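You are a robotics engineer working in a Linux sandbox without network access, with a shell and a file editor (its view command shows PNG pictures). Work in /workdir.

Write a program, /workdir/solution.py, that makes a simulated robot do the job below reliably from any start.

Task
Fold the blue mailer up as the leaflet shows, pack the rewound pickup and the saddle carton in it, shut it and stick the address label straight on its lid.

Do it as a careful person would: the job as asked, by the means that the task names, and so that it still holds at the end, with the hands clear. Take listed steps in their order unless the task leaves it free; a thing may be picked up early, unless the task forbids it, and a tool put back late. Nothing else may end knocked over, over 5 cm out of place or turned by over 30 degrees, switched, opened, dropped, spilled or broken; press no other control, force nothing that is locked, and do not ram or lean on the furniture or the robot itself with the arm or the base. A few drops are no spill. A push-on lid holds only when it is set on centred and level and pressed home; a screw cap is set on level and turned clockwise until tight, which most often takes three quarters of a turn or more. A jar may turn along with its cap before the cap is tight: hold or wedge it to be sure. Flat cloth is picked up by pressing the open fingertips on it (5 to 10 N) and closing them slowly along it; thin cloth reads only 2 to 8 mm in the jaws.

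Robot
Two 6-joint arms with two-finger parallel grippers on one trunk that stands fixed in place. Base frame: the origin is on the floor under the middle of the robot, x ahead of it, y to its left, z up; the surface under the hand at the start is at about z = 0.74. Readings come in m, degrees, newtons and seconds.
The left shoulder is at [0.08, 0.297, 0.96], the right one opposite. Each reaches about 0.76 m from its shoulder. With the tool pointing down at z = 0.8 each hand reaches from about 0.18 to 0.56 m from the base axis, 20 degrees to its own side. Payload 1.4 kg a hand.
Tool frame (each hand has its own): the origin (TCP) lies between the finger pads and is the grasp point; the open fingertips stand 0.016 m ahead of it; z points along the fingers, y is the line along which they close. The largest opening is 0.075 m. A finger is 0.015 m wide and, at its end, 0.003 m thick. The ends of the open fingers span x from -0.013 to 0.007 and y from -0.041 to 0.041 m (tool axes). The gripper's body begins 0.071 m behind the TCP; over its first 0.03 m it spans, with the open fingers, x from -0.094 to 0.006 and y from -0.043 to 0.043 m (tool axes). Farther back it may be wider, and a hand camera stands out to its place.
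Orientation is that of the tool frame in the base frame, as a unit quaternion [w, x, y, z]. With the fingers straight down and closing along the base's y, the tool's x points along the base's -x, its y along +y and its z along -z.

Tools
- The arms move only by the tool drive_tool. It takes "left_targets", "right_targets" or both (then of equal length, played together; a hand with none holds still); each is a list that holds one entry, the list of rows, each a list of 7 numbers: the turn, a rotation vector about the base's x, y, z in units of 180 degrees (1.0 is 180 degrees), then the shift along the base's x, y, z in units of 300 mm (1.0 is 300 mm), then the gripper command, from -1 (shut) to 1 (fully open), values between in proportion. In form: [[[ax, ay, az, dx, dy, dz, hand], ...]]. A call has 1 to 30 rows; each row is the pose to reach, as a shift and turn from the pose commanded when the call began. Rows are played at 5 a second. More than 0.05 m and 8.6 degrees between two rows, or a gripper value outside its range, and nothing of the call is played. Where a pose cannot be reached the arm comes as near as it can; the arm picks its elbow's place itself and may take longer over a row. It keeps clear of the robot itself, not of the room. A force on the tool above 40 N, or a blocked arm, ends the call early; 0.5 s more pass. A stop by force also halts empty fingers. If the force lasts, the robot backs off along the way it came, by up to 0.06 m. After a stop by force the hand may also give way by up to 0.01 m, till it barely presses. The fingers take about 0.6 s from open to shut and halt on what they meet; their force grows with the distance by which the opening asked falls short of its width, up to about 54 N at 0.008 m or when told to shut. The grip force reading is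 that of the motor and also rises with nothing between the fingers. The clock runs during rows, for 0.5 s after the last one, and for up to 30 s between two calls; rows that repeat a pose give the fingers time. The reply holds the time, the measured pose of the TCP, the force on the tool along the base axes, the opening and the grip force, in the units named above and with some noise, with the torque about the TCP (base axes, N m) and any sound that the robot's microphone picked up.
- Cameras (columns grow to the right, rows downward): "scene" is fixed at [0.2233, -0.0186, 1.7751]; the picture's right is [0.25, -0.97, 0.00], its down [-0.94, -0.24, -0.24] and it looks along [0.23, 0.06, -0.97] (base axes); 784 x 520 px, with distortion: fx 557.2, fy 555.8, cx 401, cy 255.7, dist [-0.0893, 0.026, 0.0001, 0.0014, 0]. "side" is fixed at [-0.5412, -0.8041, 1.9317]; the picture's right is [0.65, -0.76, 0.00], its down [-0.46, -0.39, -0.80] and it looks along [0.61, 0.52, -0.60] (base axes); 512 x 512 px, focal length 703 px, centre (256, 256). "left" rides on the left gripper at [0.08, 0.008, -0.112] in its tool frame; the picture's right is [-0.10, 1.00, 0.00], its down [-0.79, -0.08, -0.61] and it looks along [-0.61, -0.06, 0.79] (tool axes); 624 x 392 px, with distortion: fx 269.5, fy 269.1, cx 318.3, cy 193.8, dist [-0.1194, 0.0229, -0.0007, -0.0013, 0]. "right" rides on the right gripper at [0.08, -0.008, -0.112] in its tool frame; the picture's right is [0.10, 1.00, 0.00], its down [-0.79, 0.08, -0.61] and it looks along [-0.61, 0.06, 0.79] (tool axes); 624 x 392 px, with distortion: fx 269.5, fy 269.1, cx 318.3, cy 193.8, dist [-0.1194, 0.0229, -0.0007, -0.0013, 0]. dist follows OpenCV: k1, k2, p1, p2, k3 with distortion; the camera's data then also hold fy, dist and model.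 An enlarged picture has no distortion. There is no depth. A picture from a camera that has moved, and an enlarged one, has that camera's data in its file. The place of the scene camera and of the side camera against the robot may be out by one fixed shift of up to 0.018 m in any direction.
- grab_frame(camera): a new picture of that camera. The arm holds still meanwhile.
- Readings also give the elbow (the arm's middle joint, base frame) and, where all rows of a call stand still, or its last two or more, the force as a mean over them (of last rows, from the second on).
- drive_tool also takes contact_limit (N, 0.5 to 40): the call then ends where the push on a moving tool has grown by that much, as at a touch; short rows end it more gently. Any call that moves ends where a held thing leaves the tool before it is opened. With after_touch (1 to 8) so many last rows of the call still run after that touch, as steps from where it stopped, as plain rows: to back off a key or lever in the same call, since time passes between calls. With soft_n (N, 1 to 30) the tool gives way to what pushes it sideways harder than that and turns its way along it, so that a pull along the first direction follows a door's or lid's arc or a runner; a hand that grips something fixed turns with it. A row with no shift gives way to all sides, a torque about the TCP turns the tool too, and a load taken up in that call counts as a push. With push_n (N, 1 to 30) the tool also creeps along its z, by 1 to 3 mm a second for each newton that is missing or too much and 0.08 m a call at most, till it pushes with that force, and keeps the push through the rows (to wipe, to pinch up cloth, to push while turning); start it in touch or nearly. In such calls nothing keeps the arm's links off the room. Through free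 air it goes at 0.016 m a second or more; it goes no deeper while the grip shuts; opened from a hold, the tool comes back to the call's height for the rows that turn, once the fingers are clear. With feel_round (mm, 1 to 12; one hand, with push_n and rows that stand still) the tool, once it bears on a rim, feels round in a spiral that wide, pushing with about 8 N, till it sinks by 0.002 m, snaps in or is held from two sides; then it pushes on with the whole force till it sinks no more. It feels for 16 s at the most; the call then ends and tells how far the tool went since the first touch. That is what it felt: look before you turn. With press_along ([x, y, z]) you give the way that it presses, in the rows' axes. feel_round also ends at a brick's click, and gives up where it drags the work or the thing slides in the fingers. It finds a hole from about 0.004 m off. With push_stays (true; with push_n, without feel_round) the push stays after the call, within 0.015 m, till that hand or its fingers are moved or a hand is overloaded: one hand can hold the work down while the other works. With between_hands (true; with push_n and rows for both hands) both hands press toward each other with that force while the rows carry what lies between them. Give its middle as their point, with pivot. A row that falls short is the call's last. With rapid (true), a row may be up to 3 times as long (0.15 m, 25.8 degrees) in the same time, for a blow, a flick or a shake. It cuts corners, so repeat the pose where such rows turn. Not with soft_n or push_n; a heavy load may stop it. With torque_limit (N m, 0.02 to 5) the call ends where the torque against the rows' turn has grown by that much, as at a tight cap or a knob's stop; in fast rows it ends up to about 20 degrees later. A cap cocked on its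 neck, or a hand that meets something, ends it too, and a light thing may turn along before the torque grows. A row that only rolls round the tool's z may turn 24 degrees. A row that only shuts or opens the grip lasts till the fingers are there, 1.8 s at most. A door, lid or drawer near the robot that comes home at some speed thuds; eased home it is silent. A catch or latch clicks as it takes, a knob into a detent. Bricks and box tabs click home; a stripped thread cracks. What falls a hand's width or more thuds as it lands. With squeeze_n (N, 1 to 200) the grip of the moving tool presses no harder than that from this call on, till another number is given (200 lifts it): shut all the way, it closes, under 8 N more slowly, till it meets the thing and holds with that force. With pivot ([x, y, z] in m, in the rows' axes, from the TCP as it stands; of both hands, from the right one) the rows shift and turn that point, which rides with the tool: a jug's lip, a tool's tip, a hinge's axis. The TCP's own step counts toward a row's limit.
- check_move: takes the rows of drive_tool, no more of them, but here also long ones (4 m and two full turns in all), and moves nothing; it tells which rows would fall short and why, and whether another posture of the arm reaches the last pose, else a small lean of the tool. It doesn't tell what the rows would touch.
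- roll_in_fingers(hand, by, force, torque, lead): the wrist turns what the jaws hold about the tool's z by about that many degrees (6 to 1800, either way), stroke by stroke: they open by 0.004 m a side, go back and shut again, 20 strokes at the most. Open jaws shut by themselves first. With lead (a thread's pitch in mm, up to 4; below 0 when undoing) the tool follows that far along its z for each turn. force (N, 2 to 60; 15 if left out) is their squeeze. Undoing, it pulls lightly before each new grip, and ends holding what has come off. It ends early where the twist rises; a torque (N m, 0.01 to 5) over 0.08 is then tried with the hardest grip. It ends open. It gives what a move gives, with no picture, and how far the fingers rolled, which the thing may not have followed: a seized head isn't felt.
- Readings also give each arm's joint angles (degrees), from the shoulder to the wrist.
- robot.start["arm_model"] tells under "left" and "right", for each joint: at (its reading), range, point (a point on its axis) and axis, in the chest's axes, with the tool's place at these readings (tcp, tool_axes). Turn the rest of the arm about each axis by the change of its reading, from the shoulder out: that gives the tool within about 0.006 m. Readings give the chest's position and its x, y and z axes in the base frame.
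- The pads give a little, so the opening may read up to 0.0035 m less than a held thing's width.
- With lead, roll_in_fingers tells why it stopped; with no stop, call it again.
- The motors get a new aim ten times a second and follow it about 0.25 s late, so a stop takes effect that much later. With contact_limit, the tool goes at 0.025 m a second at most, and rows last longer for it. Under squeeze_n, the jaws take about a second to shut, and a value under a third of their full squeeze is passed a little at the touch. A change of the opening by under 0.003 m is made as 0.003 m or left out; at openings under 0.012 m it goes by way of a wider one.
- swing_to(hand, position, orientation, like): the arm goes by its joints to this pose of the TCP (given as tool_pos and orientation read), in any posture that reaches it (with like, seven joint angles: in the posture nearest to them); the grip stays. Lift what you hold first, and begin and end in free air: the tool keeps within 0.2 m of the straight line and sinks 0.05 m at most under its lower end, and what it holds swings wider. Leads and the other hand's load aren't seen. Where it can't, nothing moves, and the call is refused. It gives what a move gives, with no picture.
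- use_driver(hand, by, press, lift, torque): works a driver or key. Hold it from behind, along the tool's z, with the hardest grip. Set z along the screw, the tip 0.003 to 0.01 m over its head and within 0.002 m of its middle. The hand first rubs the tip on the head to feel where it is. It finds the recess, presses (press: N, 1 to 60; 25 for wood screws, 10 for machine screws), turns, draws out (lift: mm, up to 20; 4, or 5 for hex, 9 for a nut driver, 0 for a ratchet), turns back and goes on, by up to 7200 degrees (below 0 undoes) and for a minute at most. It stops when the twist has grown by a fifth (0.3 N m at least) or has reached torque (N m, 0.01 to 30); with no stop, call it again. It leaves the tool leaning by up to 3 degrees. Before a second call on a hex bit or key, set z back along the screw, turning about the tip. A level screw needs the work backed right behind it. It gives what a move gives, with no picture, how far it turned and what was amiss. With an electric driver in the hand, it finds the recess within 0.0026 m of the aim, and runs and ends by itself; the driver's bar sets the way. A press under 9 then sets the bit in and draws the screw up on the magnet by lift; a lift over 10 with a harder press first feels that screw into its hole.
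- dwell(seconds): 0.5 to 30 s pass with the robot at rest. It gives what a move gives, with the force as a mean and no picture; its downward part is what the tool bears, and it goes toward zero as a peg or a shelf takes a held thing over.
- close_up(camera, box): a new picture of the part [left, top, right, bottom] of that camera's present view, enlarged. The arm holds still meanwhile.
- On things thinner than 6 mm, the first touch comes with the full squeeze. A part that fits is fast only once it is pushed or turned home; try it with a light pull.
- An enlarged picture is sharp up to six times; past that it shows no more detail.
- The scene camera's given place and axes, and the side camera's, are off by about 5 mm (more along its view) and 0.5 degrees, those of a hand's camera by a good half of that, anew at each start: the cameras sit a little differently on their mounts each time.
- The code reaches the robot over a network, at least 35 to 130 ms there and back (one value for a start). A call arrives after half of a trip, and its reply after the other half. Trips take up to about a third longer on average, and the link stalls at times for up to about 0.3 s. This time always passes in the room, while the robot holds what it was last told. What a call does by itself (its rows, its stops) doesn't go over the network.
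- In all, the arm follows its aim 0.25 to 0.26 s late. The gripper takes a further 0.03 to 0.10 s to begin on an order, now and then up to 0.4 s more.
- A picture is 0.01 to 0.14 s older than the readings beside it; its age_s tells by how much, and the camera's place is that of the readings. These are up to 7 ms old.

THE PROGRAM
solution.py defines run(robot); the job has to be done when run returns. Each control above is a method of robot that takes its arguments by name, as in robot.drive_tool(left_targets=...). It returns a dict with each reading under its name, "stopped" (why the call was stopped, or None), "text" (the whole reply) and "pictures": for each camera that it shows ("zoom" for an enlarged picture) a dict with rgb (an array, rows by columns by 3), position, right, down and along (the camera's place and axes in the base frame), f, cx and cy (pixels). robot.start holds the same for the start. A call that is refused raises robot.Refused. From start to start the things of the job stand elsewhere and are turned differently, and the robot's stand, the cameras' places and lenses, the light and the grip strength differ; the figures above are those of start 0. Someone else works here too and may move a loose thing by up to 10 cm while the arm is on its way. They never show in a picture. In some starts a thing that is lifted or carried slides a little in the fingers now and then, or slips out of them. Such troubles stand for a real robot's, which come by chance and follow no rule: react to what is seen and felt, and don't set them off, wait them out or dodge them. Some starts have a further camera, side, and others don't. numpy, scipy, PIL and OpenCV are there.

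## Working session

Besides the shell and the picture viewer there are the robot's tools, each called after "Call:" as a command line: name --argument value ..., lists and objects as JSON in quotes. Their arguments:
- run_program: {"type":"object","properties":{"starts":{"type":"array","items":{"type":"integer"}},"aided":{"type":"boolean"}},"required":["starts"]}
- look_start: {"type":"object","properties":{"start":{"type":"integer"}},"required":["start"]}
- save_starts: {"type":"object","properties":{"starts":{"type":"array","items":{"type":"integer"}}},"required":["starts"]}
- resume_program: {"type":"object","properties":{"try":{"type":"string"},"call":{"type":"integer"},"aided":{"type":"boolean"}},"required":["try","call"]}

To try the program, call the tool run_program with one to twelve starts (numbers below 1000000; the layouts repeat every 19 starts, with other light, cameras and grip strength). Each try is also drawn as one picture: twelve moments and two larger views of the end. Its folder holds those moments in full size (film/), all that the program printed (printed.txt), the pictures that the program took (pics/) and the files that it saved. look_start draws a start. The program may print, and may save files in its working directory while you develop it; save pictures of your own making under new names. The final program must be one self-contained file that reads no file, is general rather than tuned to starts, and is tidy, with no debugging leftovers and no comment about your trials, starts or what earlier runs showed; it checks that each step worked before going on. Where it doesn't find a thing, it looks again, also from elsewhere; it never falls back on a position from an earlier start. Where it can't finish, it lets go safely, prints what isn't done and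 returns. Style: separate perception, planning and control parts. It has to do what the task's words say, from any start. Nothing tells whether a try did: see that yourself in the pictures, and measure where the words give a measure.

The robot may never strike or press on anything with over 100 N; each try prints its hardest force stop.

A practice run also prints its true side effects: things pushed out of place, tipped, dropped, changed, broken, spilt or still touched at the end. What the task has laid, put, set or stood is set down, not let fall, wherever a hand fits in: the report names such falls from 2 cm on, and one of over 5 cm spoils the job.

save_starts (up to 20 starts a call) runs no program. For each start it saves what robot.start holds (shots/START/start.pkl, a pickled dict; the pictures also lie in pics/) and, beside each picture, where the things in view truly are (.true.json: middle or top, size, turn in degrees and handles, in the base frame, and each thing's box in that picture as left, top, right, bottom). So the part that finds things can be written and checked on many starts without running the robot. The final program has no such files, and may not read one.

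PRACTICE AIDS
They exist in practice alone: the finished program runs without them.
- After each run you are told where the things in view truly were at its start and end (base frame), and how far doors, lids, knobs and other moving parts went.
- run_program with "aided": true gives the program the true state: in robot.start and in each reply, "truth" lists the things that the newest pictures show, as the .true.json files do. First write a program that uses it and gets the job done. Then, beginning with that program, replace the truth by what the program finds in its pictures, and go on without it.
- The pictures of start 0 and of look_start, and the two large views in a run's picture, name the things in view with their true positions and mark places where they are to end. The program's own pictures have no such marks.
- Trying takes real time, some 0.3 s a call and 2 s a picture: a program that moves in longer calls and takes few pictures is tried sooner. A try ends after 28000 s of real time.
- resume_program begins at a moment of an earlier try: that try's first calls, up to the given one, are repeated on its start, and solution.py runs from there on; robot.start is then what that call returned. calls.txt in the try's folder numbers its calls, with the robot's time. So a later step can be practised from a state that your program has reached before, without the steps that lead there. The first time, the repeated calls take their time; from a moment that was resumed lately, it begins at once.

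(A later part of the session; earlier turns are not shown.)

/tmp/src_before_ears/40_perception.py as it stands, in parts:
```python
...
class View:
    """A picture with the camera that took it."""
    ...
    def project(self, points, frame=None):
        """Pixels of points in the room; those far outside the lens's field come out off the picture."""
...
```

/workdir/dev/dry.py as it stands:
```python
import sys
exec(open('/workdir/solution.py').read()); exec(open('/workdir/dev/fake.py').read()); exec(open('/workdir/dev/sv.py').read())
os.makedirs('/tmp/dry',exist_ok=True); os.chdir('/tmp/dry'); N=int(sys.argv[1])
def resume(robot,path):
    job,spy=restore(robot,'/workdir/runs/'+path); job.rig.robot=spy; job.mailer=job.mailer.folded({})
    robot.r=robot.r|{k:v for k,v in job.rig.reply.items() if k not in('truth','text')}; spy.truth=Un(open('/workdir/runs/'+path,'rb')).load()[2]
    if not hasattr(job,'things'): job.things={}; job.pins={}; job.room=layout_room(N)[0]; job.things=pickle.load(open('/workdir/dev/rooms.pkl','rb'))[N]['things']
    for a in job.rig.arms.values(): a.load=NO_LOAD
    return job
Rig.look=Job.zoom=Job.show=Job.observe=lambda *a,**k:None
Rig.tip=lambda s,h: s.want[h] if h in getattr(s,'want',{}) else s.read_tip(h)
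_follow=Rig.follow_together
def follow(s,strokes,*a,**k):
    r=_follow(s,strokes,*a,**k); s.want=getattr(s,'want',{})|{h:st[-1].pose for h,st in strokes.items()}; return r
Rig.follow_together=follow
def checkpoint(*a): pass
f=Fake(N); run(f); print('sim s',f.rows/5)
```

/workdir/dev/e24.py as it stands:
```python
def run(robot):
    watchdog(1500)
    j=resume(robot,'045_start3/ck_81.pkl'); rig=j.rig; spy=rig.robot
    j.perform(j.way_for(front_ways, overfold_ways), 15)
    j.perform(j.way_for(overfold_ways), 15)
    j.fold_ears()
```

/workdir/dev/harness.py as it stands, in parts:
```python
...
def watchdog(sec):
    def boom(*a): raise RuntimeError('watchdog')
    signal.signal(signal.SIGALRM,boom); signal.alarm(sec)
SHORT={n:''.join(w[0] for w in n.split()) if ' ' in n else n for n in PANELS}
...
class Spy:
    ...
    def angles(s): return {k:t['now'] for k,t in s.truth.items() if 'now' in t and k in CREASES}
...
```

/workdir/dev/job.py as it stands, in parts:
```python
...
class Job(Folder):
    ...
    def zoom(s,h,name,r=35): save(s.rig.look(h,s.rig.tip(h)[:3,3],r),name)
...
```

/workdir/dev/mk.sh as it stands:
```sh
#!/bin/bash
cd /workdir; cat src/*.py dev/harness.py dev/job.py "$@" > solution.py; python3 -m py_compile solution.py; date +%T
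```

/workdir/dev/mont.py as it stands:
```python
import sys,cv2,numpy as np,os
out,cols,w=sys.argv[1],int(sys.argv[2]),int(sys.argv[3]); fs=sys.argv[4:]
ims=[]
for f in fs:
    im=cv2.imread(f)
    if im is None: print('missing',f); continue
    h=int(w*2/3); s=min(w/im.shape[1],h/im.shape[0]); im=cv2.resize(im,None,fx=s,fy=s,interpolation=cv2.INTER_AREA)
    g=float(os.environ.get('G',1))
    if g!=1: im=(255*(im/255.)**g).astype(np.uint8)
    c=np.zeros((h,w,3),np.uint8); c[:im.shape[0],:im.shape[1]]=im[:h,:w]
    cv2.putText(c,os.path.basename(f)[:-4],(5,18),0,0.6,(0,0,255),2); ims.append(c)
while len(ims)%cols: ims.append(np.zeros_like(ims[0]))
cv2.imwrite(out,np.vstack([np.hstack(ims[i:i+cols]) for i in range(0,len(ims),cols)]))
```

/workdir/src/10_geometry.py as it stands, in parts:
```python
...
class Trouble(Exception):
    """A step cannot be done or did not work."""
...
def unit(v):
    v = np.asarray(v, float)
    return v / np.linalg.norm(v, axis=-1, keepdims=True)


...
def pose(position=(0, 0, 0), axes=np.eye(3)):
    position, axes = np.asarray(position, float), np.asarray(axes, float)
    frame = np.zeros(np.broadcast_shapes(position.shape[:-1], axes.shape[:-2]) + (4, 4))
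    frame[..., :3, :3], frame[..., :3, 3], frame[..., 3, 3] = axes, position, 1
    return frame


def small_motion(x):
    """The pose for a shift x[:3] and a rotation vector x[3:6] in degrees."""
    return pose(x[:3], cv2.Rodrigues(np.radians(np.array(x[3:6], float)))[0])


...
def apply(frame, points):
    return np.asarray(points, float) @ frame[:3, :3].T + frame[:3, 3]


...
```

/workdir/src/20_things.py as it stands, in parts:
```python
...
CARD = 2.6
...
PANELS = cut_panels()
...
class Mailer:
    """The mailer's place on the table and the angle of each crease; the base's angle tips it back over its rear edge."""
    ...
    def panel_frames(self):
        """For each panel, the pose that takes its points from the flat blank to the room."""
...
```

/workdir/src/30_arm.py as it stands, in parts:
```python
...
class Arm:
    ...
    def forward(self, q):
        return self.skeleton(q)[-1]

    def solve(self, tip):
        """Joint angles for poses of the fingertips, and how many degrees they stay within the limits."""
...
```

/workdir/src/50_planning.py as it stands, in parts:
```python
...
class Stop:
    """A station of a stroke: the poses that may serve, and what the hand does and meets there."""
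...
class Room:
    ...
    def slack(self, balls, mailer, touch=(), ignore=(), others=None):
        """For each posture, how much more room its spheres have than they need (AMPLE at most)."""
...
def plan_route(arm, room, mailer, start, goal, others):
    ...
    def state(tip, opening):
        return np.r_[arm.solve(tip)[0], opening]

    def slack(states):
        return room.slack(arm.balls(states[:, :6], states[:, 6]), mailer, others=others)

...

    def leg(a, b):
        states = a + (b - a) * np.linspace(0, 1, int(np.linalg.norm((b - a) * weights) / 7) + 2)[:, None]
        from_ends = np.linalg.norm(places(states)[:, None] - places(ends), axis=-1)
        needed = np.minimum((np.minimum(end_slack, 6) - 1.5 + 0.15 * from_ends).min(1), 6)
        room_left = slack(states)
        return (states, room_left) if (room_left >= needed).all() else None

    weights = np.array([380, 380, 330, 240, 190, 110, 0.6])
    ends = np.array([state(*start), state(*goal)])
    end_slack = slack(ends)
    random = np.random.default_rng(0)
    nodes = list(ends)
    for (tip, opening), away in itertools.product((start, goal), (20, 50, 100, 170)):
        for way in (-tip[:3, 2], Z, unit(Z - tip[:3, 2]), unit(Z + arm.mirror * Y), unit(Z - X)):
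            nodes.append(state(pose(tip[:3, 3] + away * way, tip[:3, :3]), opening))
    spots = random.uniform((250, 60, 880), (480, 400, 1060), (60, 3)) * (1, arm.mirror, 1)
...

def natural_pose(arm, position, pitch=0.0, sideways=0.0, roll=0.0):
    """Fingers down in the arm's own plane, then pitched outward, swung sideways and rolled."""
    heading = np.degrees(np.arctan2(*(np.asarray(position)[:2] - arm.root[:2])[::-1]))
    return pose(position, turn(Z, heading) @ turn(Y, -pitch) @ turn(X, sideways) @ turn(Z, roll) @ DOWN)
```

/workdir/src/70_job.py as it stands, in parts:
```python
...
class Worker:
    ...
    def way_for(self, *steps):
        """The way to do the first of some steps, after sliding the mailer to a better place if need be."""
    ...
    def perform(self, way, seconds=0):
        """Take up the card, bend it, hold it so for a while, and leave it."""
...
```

```bash
cd /workdir && python3 - <<'EOF'
p='src/50_planning.py'; s=open(p).read()
a=s.index("    weights = np.array([380, 380, 330"); b=s.index("def natural_pose")
s=s[:a]+'''    def waypoints(count):
        tips = []
        for tip, _ in (start, goal):
            ways = (-tip[:3, 2], Z, unit(Z - tip[:3, 2]), unit(Z + arm.mirror * Y), unit(Z - X), unit(0.2 * Z + arm.mirror * Y))
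            tips += [pose(away * way) @ tip for away in (20, 50, 100, 170) for way in ways]
            for away in np.geomspace(12, 220, count):
                tips.append(pose(away * unit(random.normal(0, 1, 3) + 0.6 * Z)) @ tip @ small_motion([0, 0, 0, *random.normal(0, away / 14, 3)]))
        spots = random.uniform((250, 60, 880), (480, 400, 1060), (60, 3)) * (1, arm.mirror, 1)
        openings = [start[1]] * (len(tips) // 2) + [goal[1]] * (len(tips) // 2 + len(spots))
        q, joint_slack = arm.solve(np.array(tips + [natural_pose(arm, spot, *random.normal(0, (20, 20, 50))) for spot in spots]))
        states = np.c_[q, openings]
        return np.concatenate([ends, states[(joint_slack > 3) & (slack(states) > 2)]])

    def search(nodes, power):
        lengths, legs = np.linalg.norm((nodes[:, None] - nodes) * weights, axis=-1) ** power + 25, {}
        for _ in range(150 * int(power)):
            before, way = dijkstra(lengths, indices=1, return_predecessors=True)[1], [0]
            if before[0] < 0:
                break
            while way[-1] != 1:
                way.append(before[way[-1]])
            pairs = list(zip(way, way[1:]))
            legs |= {pair: leg(*nodes[list(pair)]) for pair in pairs if pair not in legs}
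            blocked = [pair for pair in pairs if legs[pair] is None]
            if not blocked:
                return nodes[way], [legs[pair] for pair in pairs]
            for pair in blocked:
                lengths[pair] = lengths[pair[::-1]] = 0
        return None

    weights = np.array([380, 380, 330, 240, 190, 110, 0.6])
    ends = np.array([state(*start), state(*goal)])
    end_slack, random = slack(ends), np.random.default_rng(0)
    found = search(waypoints(0), 1) or search(waypoints(80), 2) or search(waypoints(250), 2)
    if not found:
        raise Trouble(f"no free way for the {arm.name} arm")
    stops = []
    for states, room_left in search(np.concatenate([ends, found[0][1:-1]]), 1)[1]:
        speeds = np.clip(50 + 9 * np.array([room_left[max(i - 5, 0):i + 6].min() for i in range(len(states))]), 45, 260)
        stops += [Stop(tip, mailer, opening, speed=speed) for tip, opening, speed in zip(arm.forward(states[:, :6]), states[:, 6], speeds)][1:]
    for stop in stops[-2:]:
        stop.speed = min(stop.speed, 60)
    return stops


'''+s[b:]
open(p,'w').write(s)
EOF
dev/mk.sh dev/e24.py && time python3 dev/dry.py 3 2>&1 | cut -c1-220 | head -30
```

```text
23:26:04
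way left front_stroke[-22] 0s 12@-90c-180 24@-90c-180
way right regrip_stroke['back','right',143,(111,85),12,55,-1] 0s 41@30c156 35@8c176 39@-24c-168 52@-43c-155 49@-41c-157 36@14c173
way left ear_stroke['front','left'] 0s 36@-150c-28 24@180c-24
way left ear_stroke['back','left'] 0s 36@150c-21 36@170c-25 36@-170c-28 36@-150c-28 36@-130c-26 36@-150c-28
way right ear_stroke['front','right'] 0s 36@-30c-152 36@-10c-152 36@10c-155
way right ear_stroke['back','right'] 0s 36@10c178 36@-10c-178 36@-30c-174
sim s 143.4
real	0m19.794s
user	0m34.516s
sys	0m0.314s
```

Call:
resume_program --try "045_start3" --call 81 --aided true

```text
start 3: the program ran to its end; ended at 395 s after 59 calls; force stops 0; side effects: ret box is still touched; picture: runs/046_start3/film.png
truly, at the start (base frame, m): blue mailer middle [0.355, -0.138, 0.741], turned -66.0 degrees; rewound pickup middle [0.29, 0.15, 0.748], turned 126.0 degrees; blue mailer inside top [0.358, -0.136, 0.743], turned -66.0 degrees; saddle carton middle [0.476, 0.147, 0.748], turned 41.0 degrees; address label middle [0.341, -0.446, 0.815], turned -94.0 degrees; blue mailer right front ear middle [0.325, -0.263, 0.741], turned to -0.0 degrees (shut 90.0, open 0.0); blue mailer front wall middle [0.282, -0.171, 0.741], turned to 0.0 degrees (shut 90.0, open 0.0); blue mailer right outer wall middle [0.401, -0.24, 0.741], turned to -0.0 degrees (shut 90.0, open 0.0); blue mailer right wall top middle [0.414, -0.27, 0.741], turned to -0.0 degrees (shut 90.0, open 0.0); blue mailer right inner wall middle [0.427, -0.298, 0.741], turned to -0.0 degrees (shut 90.0, open 0.0); label feeder middle [0.383, -0.45, 0.777], turned -94.0 degrees; blue mailer right back ear middle [0.469, -0.198, 0.741],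 turned to 0.0 degrees (shut 90.0, open 0.0); blue mailer left front ear middle [0.241, -0.077, 0.741], turned to -0.0 degrees (shut 90.0, open 0.0); blue mailer back wall middle [0.428, -0.104, 0.741], turned to -0.0 degrees (shut 90.0, open 0.0); blue mailer left outer wall middle [0.309, -0.035, 0.741], turned to -0.0 degrees (shut 90.0, open 0.0); blue mailer left wall top middle [0.295, -0.006, 0.741], turned to -0.0 degrees (shut 90.0, open 0.0)
truly, at the end (base frame, m): blue mailer middle [0.376, -0.07, 0.741], turned -98.0 degrees; rewound pickup middle [0.571, 0.193, 0.748], turned 179.0 degrees; blue mailer inside top [0.38, -0.07, 0.743], turned -98.0 degrees; saddle carton middle [0.557, 0.12, 0.748], turned 0.0 degrees; address label middle [0.341, -0.446, 0.815], turned -94.0 degrees; blue mailer right back ear middle [0.41, -0.156, 0.777], turned to 88.1 degrees (shut 90.0, open 0.0); blue mailer right outer wall middle [0.36, -0.181, 0.742], turned to 0.4 degrees (shut 90.0, open 0.0); blue mailer right wall top middle [0.356, -0.213, 0.742], turned to 0.5 degrees (shut 90.0, open 0.0); blue mailer left outer wall middle [0.391, 0.042, 0.741], turned to 0.1 degrees (shut 90.0, open 0.0); blue mailer right front ear middle [0.325, -0.142, 0.775], turned to 92.3 degrees (shut 90.0, open 0.0); blue mailer left front ear middle [0.332, 0.04, 0.768], turned to 8.9 degrees (shut 90.0, open 0.0); blue mailer front wall middle [0.314, -0.061, 0.768], turned to 68.6 degrees (shut 90.0, open 0.0); blue mailer right inner wall middle [0.351, -0.244, 0.742], turned to -0.0 degrees (shut 90.0, open 0.0); blue mailer back wall middle [0.441, -0.079, 0.767], turned to 60.4 degrees (shut 90.0, open 0.0); blue mailer left back ear middle [0.455, 0.023, 0.765], turned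 to -3.3 degrees (shut 90.0, open 0.0); blue mailer left wall top middle [0.396, 0.074, 0.742], turned to 1.0 degrees (shut 90.0, open 0.0)
truly, parts that move: blue mailer right front ear turns from 90 (shut) to 0 (open) degrees: -0 at the start, -7.6 to 159.2 on the way, 92.3 at the end; blue mailer front wall turns from 90 (shut) to 0 (open) degrees: 0 at the start, 0 to 138.5 on the way, 68.6 at the end; blue mailer right outer wall turns from 90 (shut) to 0 (open) degrees: -0 at the start, -0 to 0.9 on the way, 0.4 at the end; blue mailer right wall top turns from 90 (shut) to 0 (open) degrees: -0 at the start, -0 to 0.6 on the way, 0.5 at the end; blue mailer right inner wall turns from 90 (shut) to 0 (open) degrees: -0 at the start, -0 to -0 on the way, -0 at the end; blue mailer right back ear turns from 90 (shut) to 0 (open) degrees: 0 at the start, -1.4 to 152.1 on the way, 88.1 at the end; blue mailer left front ear turns from 90 (shut) to 0 (open) degrees: -0 at the start, -7.6 to 24.6 on the way, 8.9 at the end; blue mailer back wall turns from 90 (shut) to 0 (open) degrees: -0 at the start, -0 to 98.2 on the way, 60.4 at the end
-3] F[-1,0,-1] o0.0 M[0,0]y0t0 front=82/79
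[90] seen front=82 back=49 lbe=3
CK 90 90
way right regrip_stroke['back','right',143,(111,85),12,55,-1] 0s 41@30c156 35@8c176 39@-24c-168 52@-43c-155 49@-41c-157 36@14c173
[93] pin 24@180c-69  l[-142,-3,-1] e[-7,-3,-6] F[0,1,21] o0.0 M[0,0]y0t0 
[96] seen front=82 back=49 lbe=3
[97] 4/4 r[113,65,31] e[2,1,-1] F[1,4,1] o2.2 M[0,0]y0t0 rbe=6/0 back=61/61
[98] 7/7 r[113,26,24] e[2,1,2] F[2,-1,10] o2.9 M[0,1]y0t1 lbe=-0/3
[100] 7/7 r[136,62,68] e[-1,-1,-3] F[-1,0,-1] o26.3 M[0,1]y0t0 
[101] seen front=82 back=80 lbe=3 lt=3
CK 101 101
way left ear_stroke['front','left'] 0s 36@-150c-28 24@180c-24
[105] pin 24@-30c2  r[51,-8,1] e[6,-8,-5] F[1,0,21] o0.0 M[0,1]y0t0 
[107] seen front=82 back=80 lbe=3
[108] 2/2 l[-115,-62,21] e[-1,0,0] F[1,-1,1] o0.0 M[0,1]y0t0 
[109] 7/7 l[-64,-60,19] e[-11,-27,-7] F[-3,-1,2] o0.0 M[0,1]y0t0 front=96/82 lfe=25/154
[111] 3/3 l[-100,-33,25] e[2,-8,-2] F[1,1,1] o0.0 M[0,3]y-2t0 front=95/82 lfe=20/79
  moved [0. 3.] -2.0
[112] seen front=95 back=79 lfe=20 lbe=3
CK 112 112
way left ear_stroke['back','left'] 0s 36@170c-25 36@-170c-28 36@-150c-28 36@-130c-26
[115] pin 12@-45c1  r[50,-6,1] e[5,-6,-3] F[1,-2,22] o0.0 M[5,7]y-4t0 front=85/95 lfe=12/20
  moved [ 5.6 10.2] -6.0
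[117] seen front=82 back=77 lfe=20 lbe=3
[118] 2/2 l[-116,63,21] e[-2,0,0] F[0,-1,0] o0.0 M[0,0]y0t0 back=73/77 lbe=-13/3
[119] 7/7 l[-50,48,33] e[1,10,7] F[-1,-2,0] o0.0 M[0,0]y0t0 lfe=9/20 back=72/77 lbe=-3/154
[121] 3/3 l[-101,27,26] e[1,0,-3] F[0,0,-1] o0.0 M[0,0]y0t0 lfe=9/20 back=72/77 lbe=-3/79
[122] seen front=82 back=72 lfe=9 lbe=-3
CK 122 122
way right ear_stroke['front','right'] 0s 36@-10c-152 36@10c-155
[126] pin 12@180c157  l[-50,-5,-1] e[-5,-5,-5] F[-2,-1,22] o0.0 M[0,0]y0t0 
[128] seen front=82 back=72 lfe=9 lbe=-3
[129] 2/2 r[114,-63,22] e[0,0,1] F[0,-1,0] o0.0 M[0,0]y0t0 
[130] 7/7 r[53,-44,23] e[1,-10,-3] F[0,1,-2] o0.0 M[0,0]y0t0 rfe=159/154 front=69/82
[132] 3/3 r[100,-24,28] e[-2,0,1] F[-1,-1,1] o0.0 M[0,0]y0t0 rfe=92/79 front=69/82
[133] seen front=69 back=72 lfe=9 lbe=-3 rfe=92
CK 133 133
way right ear_stroke['back','right'] 0s 36@30c-159 36@10c-155 36@-10c-152 36@-30c-152
[135] seen front=69 back=72 lfe=9 lbe=-3 rfe=92
[136] 2/2 r[116,64,17] e[2,-1,-3] F[1,3,-1] o0.0 M[0,0]y0t0 
[137] 7/7 r[51,50,32] e[0,10,5] F[1,-1,1] o0.0 M[0,0]y0t0 rbe=152/154 back=59/72
[139] 3/3 r[103,28,28] e[0,-2,-3] F[-1,0,-1] o0.0 M[0,0]y0t0 rbe=88/79 back=60/72
[140] seen front=69 back=60 lfe=9 lbe=-3 rfe=92 rbe=88
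CK 140 140
```

```bash
cd /workdir && cut -c1-200 runs/046_start3/printed.txt | head -12; cat > dev/e25.py <<'EOF'
def run(robot):
    watchdog(900)
    j=resume(robot,'046_start3/ck_101.pkl'); rig=j.rig; spy=rig.robot; j.every=1
    _show=Job.show
    def show(s,tag,hand,stop=None):
        _show(s,tag,hand,stop); a=spy.angles(); print('      ',{SHORT[k]:a[k] for k in ('front','back','left front ear','left back ear','left outer') if k in spy.fresh})
        if tag in('1/7','2/7','3/7'): j.zoom(hand,f'z{spy.n}',45)
    Job.show=show
    j.perform(j.way_for(functools.partial(ear_ways, wall='front', side='left')), 4)
EOF
dev/mk.sh dev/e25.py
```

```text
way left front_stroke[-22] 0s 12@-90c-180 24@-90c-180
[83] pin 12@-0c-0  r[2,26,0] e[2,-4,-4] F[-1,1,22] o0.0 M[0,0]y0t0 
[85] seen front=51 back=49 lbe=3
[86] 2/2 l[-23,-87,29] e[-1,0,-3] F[1,2,0] o0.0 M[0,0]y0t0 
[87] 7/7 l[-24,-19,30] e[-2,-5,2] F[-3,-6,8] o0.0 M[0,0]y0t0 rfe=-5/0 front=138/147 lfe=-5/0
[89] 4/4 l[-22,-75,41] e[0,-1,-3] F[-1,0,-1] o0.0 M[0,0]y0t0 front=82/79
[90] seen front=82 back=49 lbe=3
CK 90 90
way right regrip_stroke['back','right',143,(111,85),12,55,-1] 0s 41@30c156 35@8c176 39@-24c-168 52@-43c-155 49@-41c-157 36@14c173
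[93] pin 24@180c-69  l[-142,-3,-1] e[-7,-3,-6] F[0,1,21] o0.0 M[0,0]y0t0 
[96] seen front=82 back=49 lbe=3
[97] 4/4 r[113,65,31] e[2,1,-1] F[1,4,1] o2.2 M[0,0]y0t0 rbe=6/0 back=61/61
23:31:56
```

Call:
resume_program --try "046_start3" --call 101 --aided true

```text
start 3: the program ran to its end; ended at 327 s after 23 calls; force stops 0; side effects: ret box is still touched; ret box left front ear is still touched; picture: runs/047_start3/film.png
truly, at the start (base frame, m): blue mailer middle [0.355, -0.138, 0.741], turned -66.0 degrees; rewound pickup middle [0.29, 0.15, 0.748], turned 126.0 degrees; blue mailer inside top [0.358, -0.136, 0.743], turned -66.0 degrees; saddle carton middle [0.476, 0.147, 0.748], turned 41.0 degrees; address label middle [0.341, -0.446, 0.815], turned -94.0 degrees; blue mailer right front ear middle [0.325, -0.263, 0.741], turned to -0.0 degrees (shut 90.0, open 0.0); blue mailer front wall middle [0.282, -0.171, 0.741], turned to 0.0 degrees (shut 90.0, open 0.0); blue mailer right outer wall middle [0.401, -0.24, 0.741], turned to -0.0 degrees (shut 90.0, open 0.0); blue mailer right wall top middle [0.414, -0.27, 0.741], turned to -0.0 degrees (shut 90.0, open 0.0); blue mailer right inner wall middle [0.427, -0.298, 0.741], turned to -0.0 degrees (shut 90.0, open 0.0); label feeder middle [0.383, -0.45, 0.777], turned -94.0 degrees; blue mailer right back ear middle [0.469, -0.198, 0.741], turned to 0.0 degrees (shut 90.0, open 0.0); blue mailer left front ear middle [0.241, -0.077, 0.741], turned to -0.0 degrees (shut 90.0, open 0.0); blue mailer back wall middle [0.428, -0.104, 0.741], turned to -0.0 degrees (shut 90.0, open 0.0); blue mailer left outer wall middle [0.309, -0.035, 0.741], turned to -0.0 degrees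 (shut 90.0, open 0.0); blue mailer left wall top middle [0.295, -0.006, 0.741], turned to -0.0 degrees (shut 90.0, open 0.0)
truly, at the end (base frame, m): blue mailer middle [0.367, -0.065, 0.741], turned -92.0 degrees; rewound pickup middle [0.571, 0.193, 0.748], turned 179.0 degrees; blue mailer inside top [0.371, -0.065, 0.743], turned -92.0 degrees; saddle carton middle [0.557, 0.12, 0.748], turned 0.0 degrees; address label middle [0.341, -0.446, 0.815], turned -94.0 degrees; blue mailer left front ear middle [0.33, 0.038, 0.768], turned to 19.9 degrees (shut 90.0, open 0.0); blue mailer left outer wall middle [0.372, 0.048, 0.742], turned to 0.0 degrees (shut 90.0, open 0.0); blue mailer right outer wall middle [0.362, -0.177, 0.742], turned to 0.8 degrees (shut 90.0, open 0.0); blue mailer right front ear middle [0.313, -0.165, 0.769], turned to -1.1 degrees (shut 90.0, open 0.0); blue mailer front wall middle [0.318, -0.063, 0.77], turned to 94.9 degrees (shut 90.0, open 0.0); blue mailer left wall top middle [0.373, 0.08, 0.742], turned to 1.2 degrees (shut 90.0, open 0.0); blue mailer right back ear middle [0.419, -0.169, 0.769], turned to 1.3 degrees (shut 90.0, open 0.0); blue mailer back wall middle [0.424, -0.067, 0.77], turned to 79.1 degrees (shut 90.0, open 0.0); blue mailer right wall top middle [0.361, -0.209, 0.742], turned to 0.5 degrees (shut 90.0, open 0.0); blue mailer left inner wall middle [0.375, 0.111, 0.742], turned to -0.0 degrees (shut 90.0, open 0.0); blue mailer left back ear middle [0.427, 0.035, 0.769], turned to 3.1 degrees (shut 90.0, open 0.0)
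truly, parts that move: blue mailer right front ear turns from 90 (shut) to 0 (open) degrees: -0 at the start, -7.6 to 0.4 on the way, -1.1 at the end; blue mailer front wall turns from 90 (shut) to 0 (open) degrees: 0 at the start, 0 to 138.5 on the way, 94.9 at the end; blue mailer right outer wall turns from 90 (shut) to 0 (open) degrees: -0 at the start, -0 to 0.9 on the way, 0.8 at the end; blue mailer right wall top turns from 90 (shut) to 0 (open) degrees: -0 at the start, -0 to 0.6 on the way, 0.5 at the end; blue mailer right inner wall turns from 90 (shut) to 0 (open) degrees: -0 at the start, -0 to -0 on the way, -0 at the end; blue mailer right back ear turns from 90 (shut) to 0 (open) degrees: 0 at the start, -1.4 to 6.4 on the way, 1.3 at the end; blue mailer left front ear turns from 90 (shut) to 0 (open) degrees: -0 at the start, -7.6 to 28.8 on the way, 19.9 at the end; blue mailer back wall turns from 90 (shut) to 0 (open) degrees: -0 at the start, -0 to 79.4 on the way, 79.1 at the end
way left ear_stroke['front','left'] 0s 36@-150c-28 24@180c-24
[105] pin 24@-30c2  r[52,-8,1] e[7,-8,-4] F[0,-1,22] o0.0 M[1,1]y0t0 
       {'front': 82.3, 'back': 79.4, 'lfe': -1.1, 'lbe': 3.1, 'lo': 0.0}
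[107] seen front=82 back=79 lbe=3
[108] 1/2 l[-116,-75,20] e[-3,0,0] F[-1,-1,1] o0.0 M[1,1]y0t0 
       {'front': 82.3, 'back': 79.4, 'lfe': -1.1, 'lo': 0.0}
[109] 2/2 l[-114,-62,22] e[0,0,0] F[0,0,0] o0.0 M[1,1]y0t0 
       {'front': 82.3, 'back': 79.4, 'lfe': -1.1, 'lo': 0.0}
[110] 1/7 l[-112,-45,24] e[0,-1,0] F[0,-3,0] o0.0 M[1,1]y0t0 lfe=11/25
       {'front': 83.0, 'back': 79.4, 'lfe': 10.7, 'lbe': 3.1, 'lo': 0.0}
[112] 2/7 l[-108,-39,24] e[-2,-7,-2] F[-1,-2,0] o0.0 M[1,1]y0t0 lfe=20/50
       {'front': 84.8, 'back': 79.4, 'lfe': 20.3, 'lbe': 3.1, 'lo': 0.0}
[114] 3/7 l[-99,-35,23] e[-4,-11,-4] F[-3,-3,0] o0.0 M[1,1]y0t0 front=95/82 lfe=29/75
       {'front': 95.2, 'back': 79.4, 'lfe': 28.8, 'lbe': 3.1, 'lo': -0.0}
[116] 4/7 l[-89,-41,22] e[-7,-21,-5] F[-4,-5,2] o0.0 M[1,1]y0t0 front=97/82 lfe=25/100
       {'front': 97.2, 'back': 79.4, 'lfe': 25.2, 'lbe': 3.1, 'lo': -0.7}
[117] 5/7 l[-81,-46,21] e[-11,-25,-6] F[-5,-1,0] o0.0 M[1,1]y0t0 front=98/82 lfe=25/120
       {'front': 98.0, 'back': 79.4, 'lfe': 25.2, 'lbe': 3.1, 'lo': -1.2}
[118] 6/7 l[-71,-55,19] e[-12,-28,-7] F[-4,-1,0] o0.0 M[1,1]y0t0 front=97/82 lfe=25/138
       {'front': 96.7, 'back': 79.3, 'lfe': 25.2, 'lbe': 3.1, 'lo': -0.5}
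[119] 7/7 l[-63,-60,19] e[-11,-27,-7] F[-2,0,2] o0.0 M[1,1]y-1t0 front=96/82 lfe=24/154
       {'front': 96.1, 'back': 79.3, 'lfe': 24.3, 'lbe': 3.1, 'lo': -0.0}
[121] 1/3 l[-67,-48,21] e[-4,-24,-5] F[-1,-4,0] o0.0 M[1,4]y-2t0 front=99/82 lfe=24/130
       {'front': 98.9, 'back': 79.2, 'lfe': 24.4, 'lbe': 3.1, 'lo': -1.6}
[122] 2/3 l[-79,-39,23] e[-1,-19,-4] F[0,-1,1] o0.0 M[1,4]y-2t0 front=98/82 lfe=24/105
       {'front': 98.4, 'back': 79.1, 'lfe': 24.4, 'lbe': 3.1, 'lo': -1.3}
[123] 3/3 l[-101,-31,24] e[2,-7,-3] F[0,1,-1] o0.0 M[1,4]y-2t0 front=95/82 lfe=20/79
       {'front': 94.9, 'back': 79.1, 'lfe': 19.8, 'lbe': 3.1, 'lo': 0.0}
  moved [1. 4.] -2.0
[124] seen front=95 back=79 lfe=20 lbe=3
CK 124 124
```

```bash
cd /workdir/runs/047_start3 && ls . pics | head -30 && G=0.7 python3 ../../dev/mont.py /tmp/m.png 2 700 z*.jpg
```

```text
.:
calls.txt
ck_124.pkl
film
film.png
pics
printed.txt
solution.py
views
z110.jpg
z112.jpg
z114.jpg

pics:
134_right.json
134_right.png
141_left.json
141_left.png
145_zoom.json
145_zoom.png
147_zoom.json
147_zoom.png
149_zoom.json
149_zoom.png
159_left.json
159_left.png
```

View /tmp/m.png

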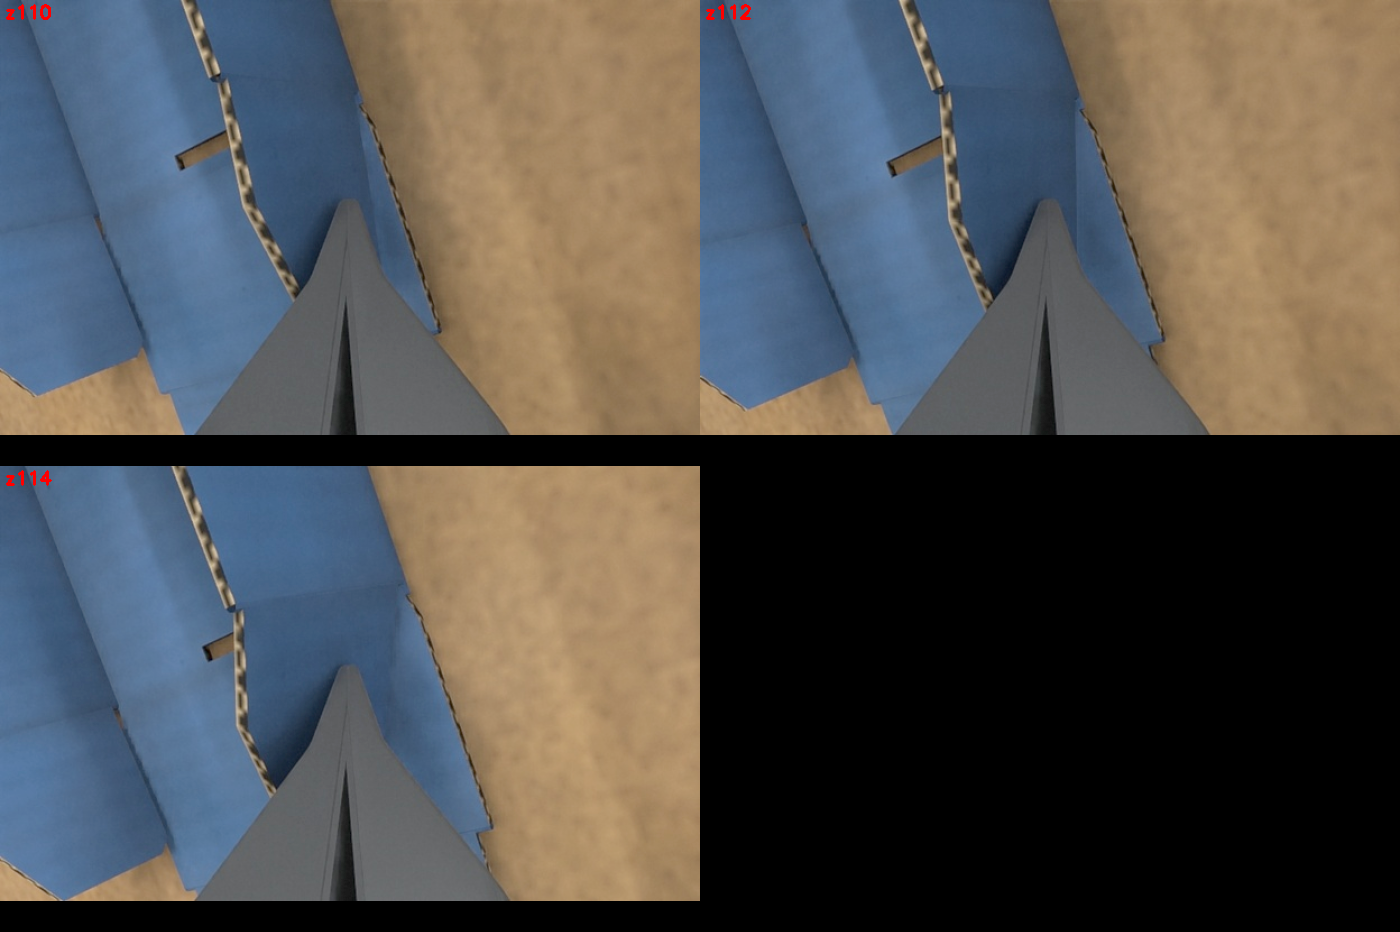

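```bash
cd /workdir
ls runs/04[4-7]*/views | head -80; cat > dev/v1.py <<'EOF'
import sys,glob
exec(''.join(open(f).read() for f in sorted(glob.glob('/workdir/src/*.py')))); exec(open('/workdir/dev/harness.py').read())
def load_view(path):
    d=pickle.load(open(path,'rb')); g=d['given']
    v=View(dict(rgb=cv2.imdecode(d['jpg'],1),position=g[:3,3]/1000,right=g[:3,0],down=g[:3,1],along=g[:3,2],f=d['focal'][0],fy=d['focal'][1],cx=d['centre'][0]+.5,cy=d['centre'][1]+.5,dist=d['dist']))
    v.frame=d['frame']; v.hand=d['hand']; return v,d
def bright(v,S=2): return cv2.resize((255*(v.rgb[:,:,::-1]/255.)**0.75).astype(np.uint8),None,fx=S,fy=S,interpolation=cv2.INTER_CUBIC)
def wire(im,v,m,col=(0,255,255),S=2,frame=None):
    for n,F in m.panel_frames().items():
        o=PANELS[n].outline; pts=np.concatenate([np.linspace(a,b,12) for a,b in zip(o,np.roll(o,-1,0))])
        P=apply(F,np.c_[pts,np.full(len(pts),CARD/2)]); fr=v.frame if frame is None else frame; ok=(P-fr[:3,3])@fr[:3,2]>20; p=(v.project(P,fr)+.5)*S-.5
        for a,b,k in zip(p,p[1:],ok[:-1]&ok[1:]):
            if k: cv2.line(im,tuple((a*16).astype(int)),tuple((b*16).astype(int)),col,1,cv2.LINE_AA,4)
if __name__=='__main__':
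    for i,f in enumerate(sys.argv[1:]):
        v,d=load_view(f); im=bright(v); wire(im,v,Mailer(d['truth'],d['angles'])); cv2.imwrite(f'/tmp/v_{f.split("/")[1][:3]}_{f[-7:-4]}.png',im)
EOF
rm -f /tmp/v_*; python3 dev/v1.py runs/046_start3/views/{085,090,096,101,107,122}.pkl && G=1 python3 dev/mont.py /tmp/m.png 2 900 /tmp/v_*.png
```

```text
runs/044_start3/views:
039.pkl
043.pkl
045.pkl
054.pkl
058.pkl
062.pkl
064.pkl
069.pkl
074.pkl
079.pkl
081.pkl
100.pkl

runs/045_start3/views:
051.pkl
055.pkl
061.pkl
067.pkl
071.pkl
075.pkl
077.pkl
081.pkl

runs/046_start3/views:
085.pkl
090.pkl
096.pkl
101.pkl
107.pkl
112.pkl
117.pkl
122.pkl
128.pkl
133.pkl
135.pkl
140.pkl

runs/047_start3/views:
107.pkl
124.pkl
```

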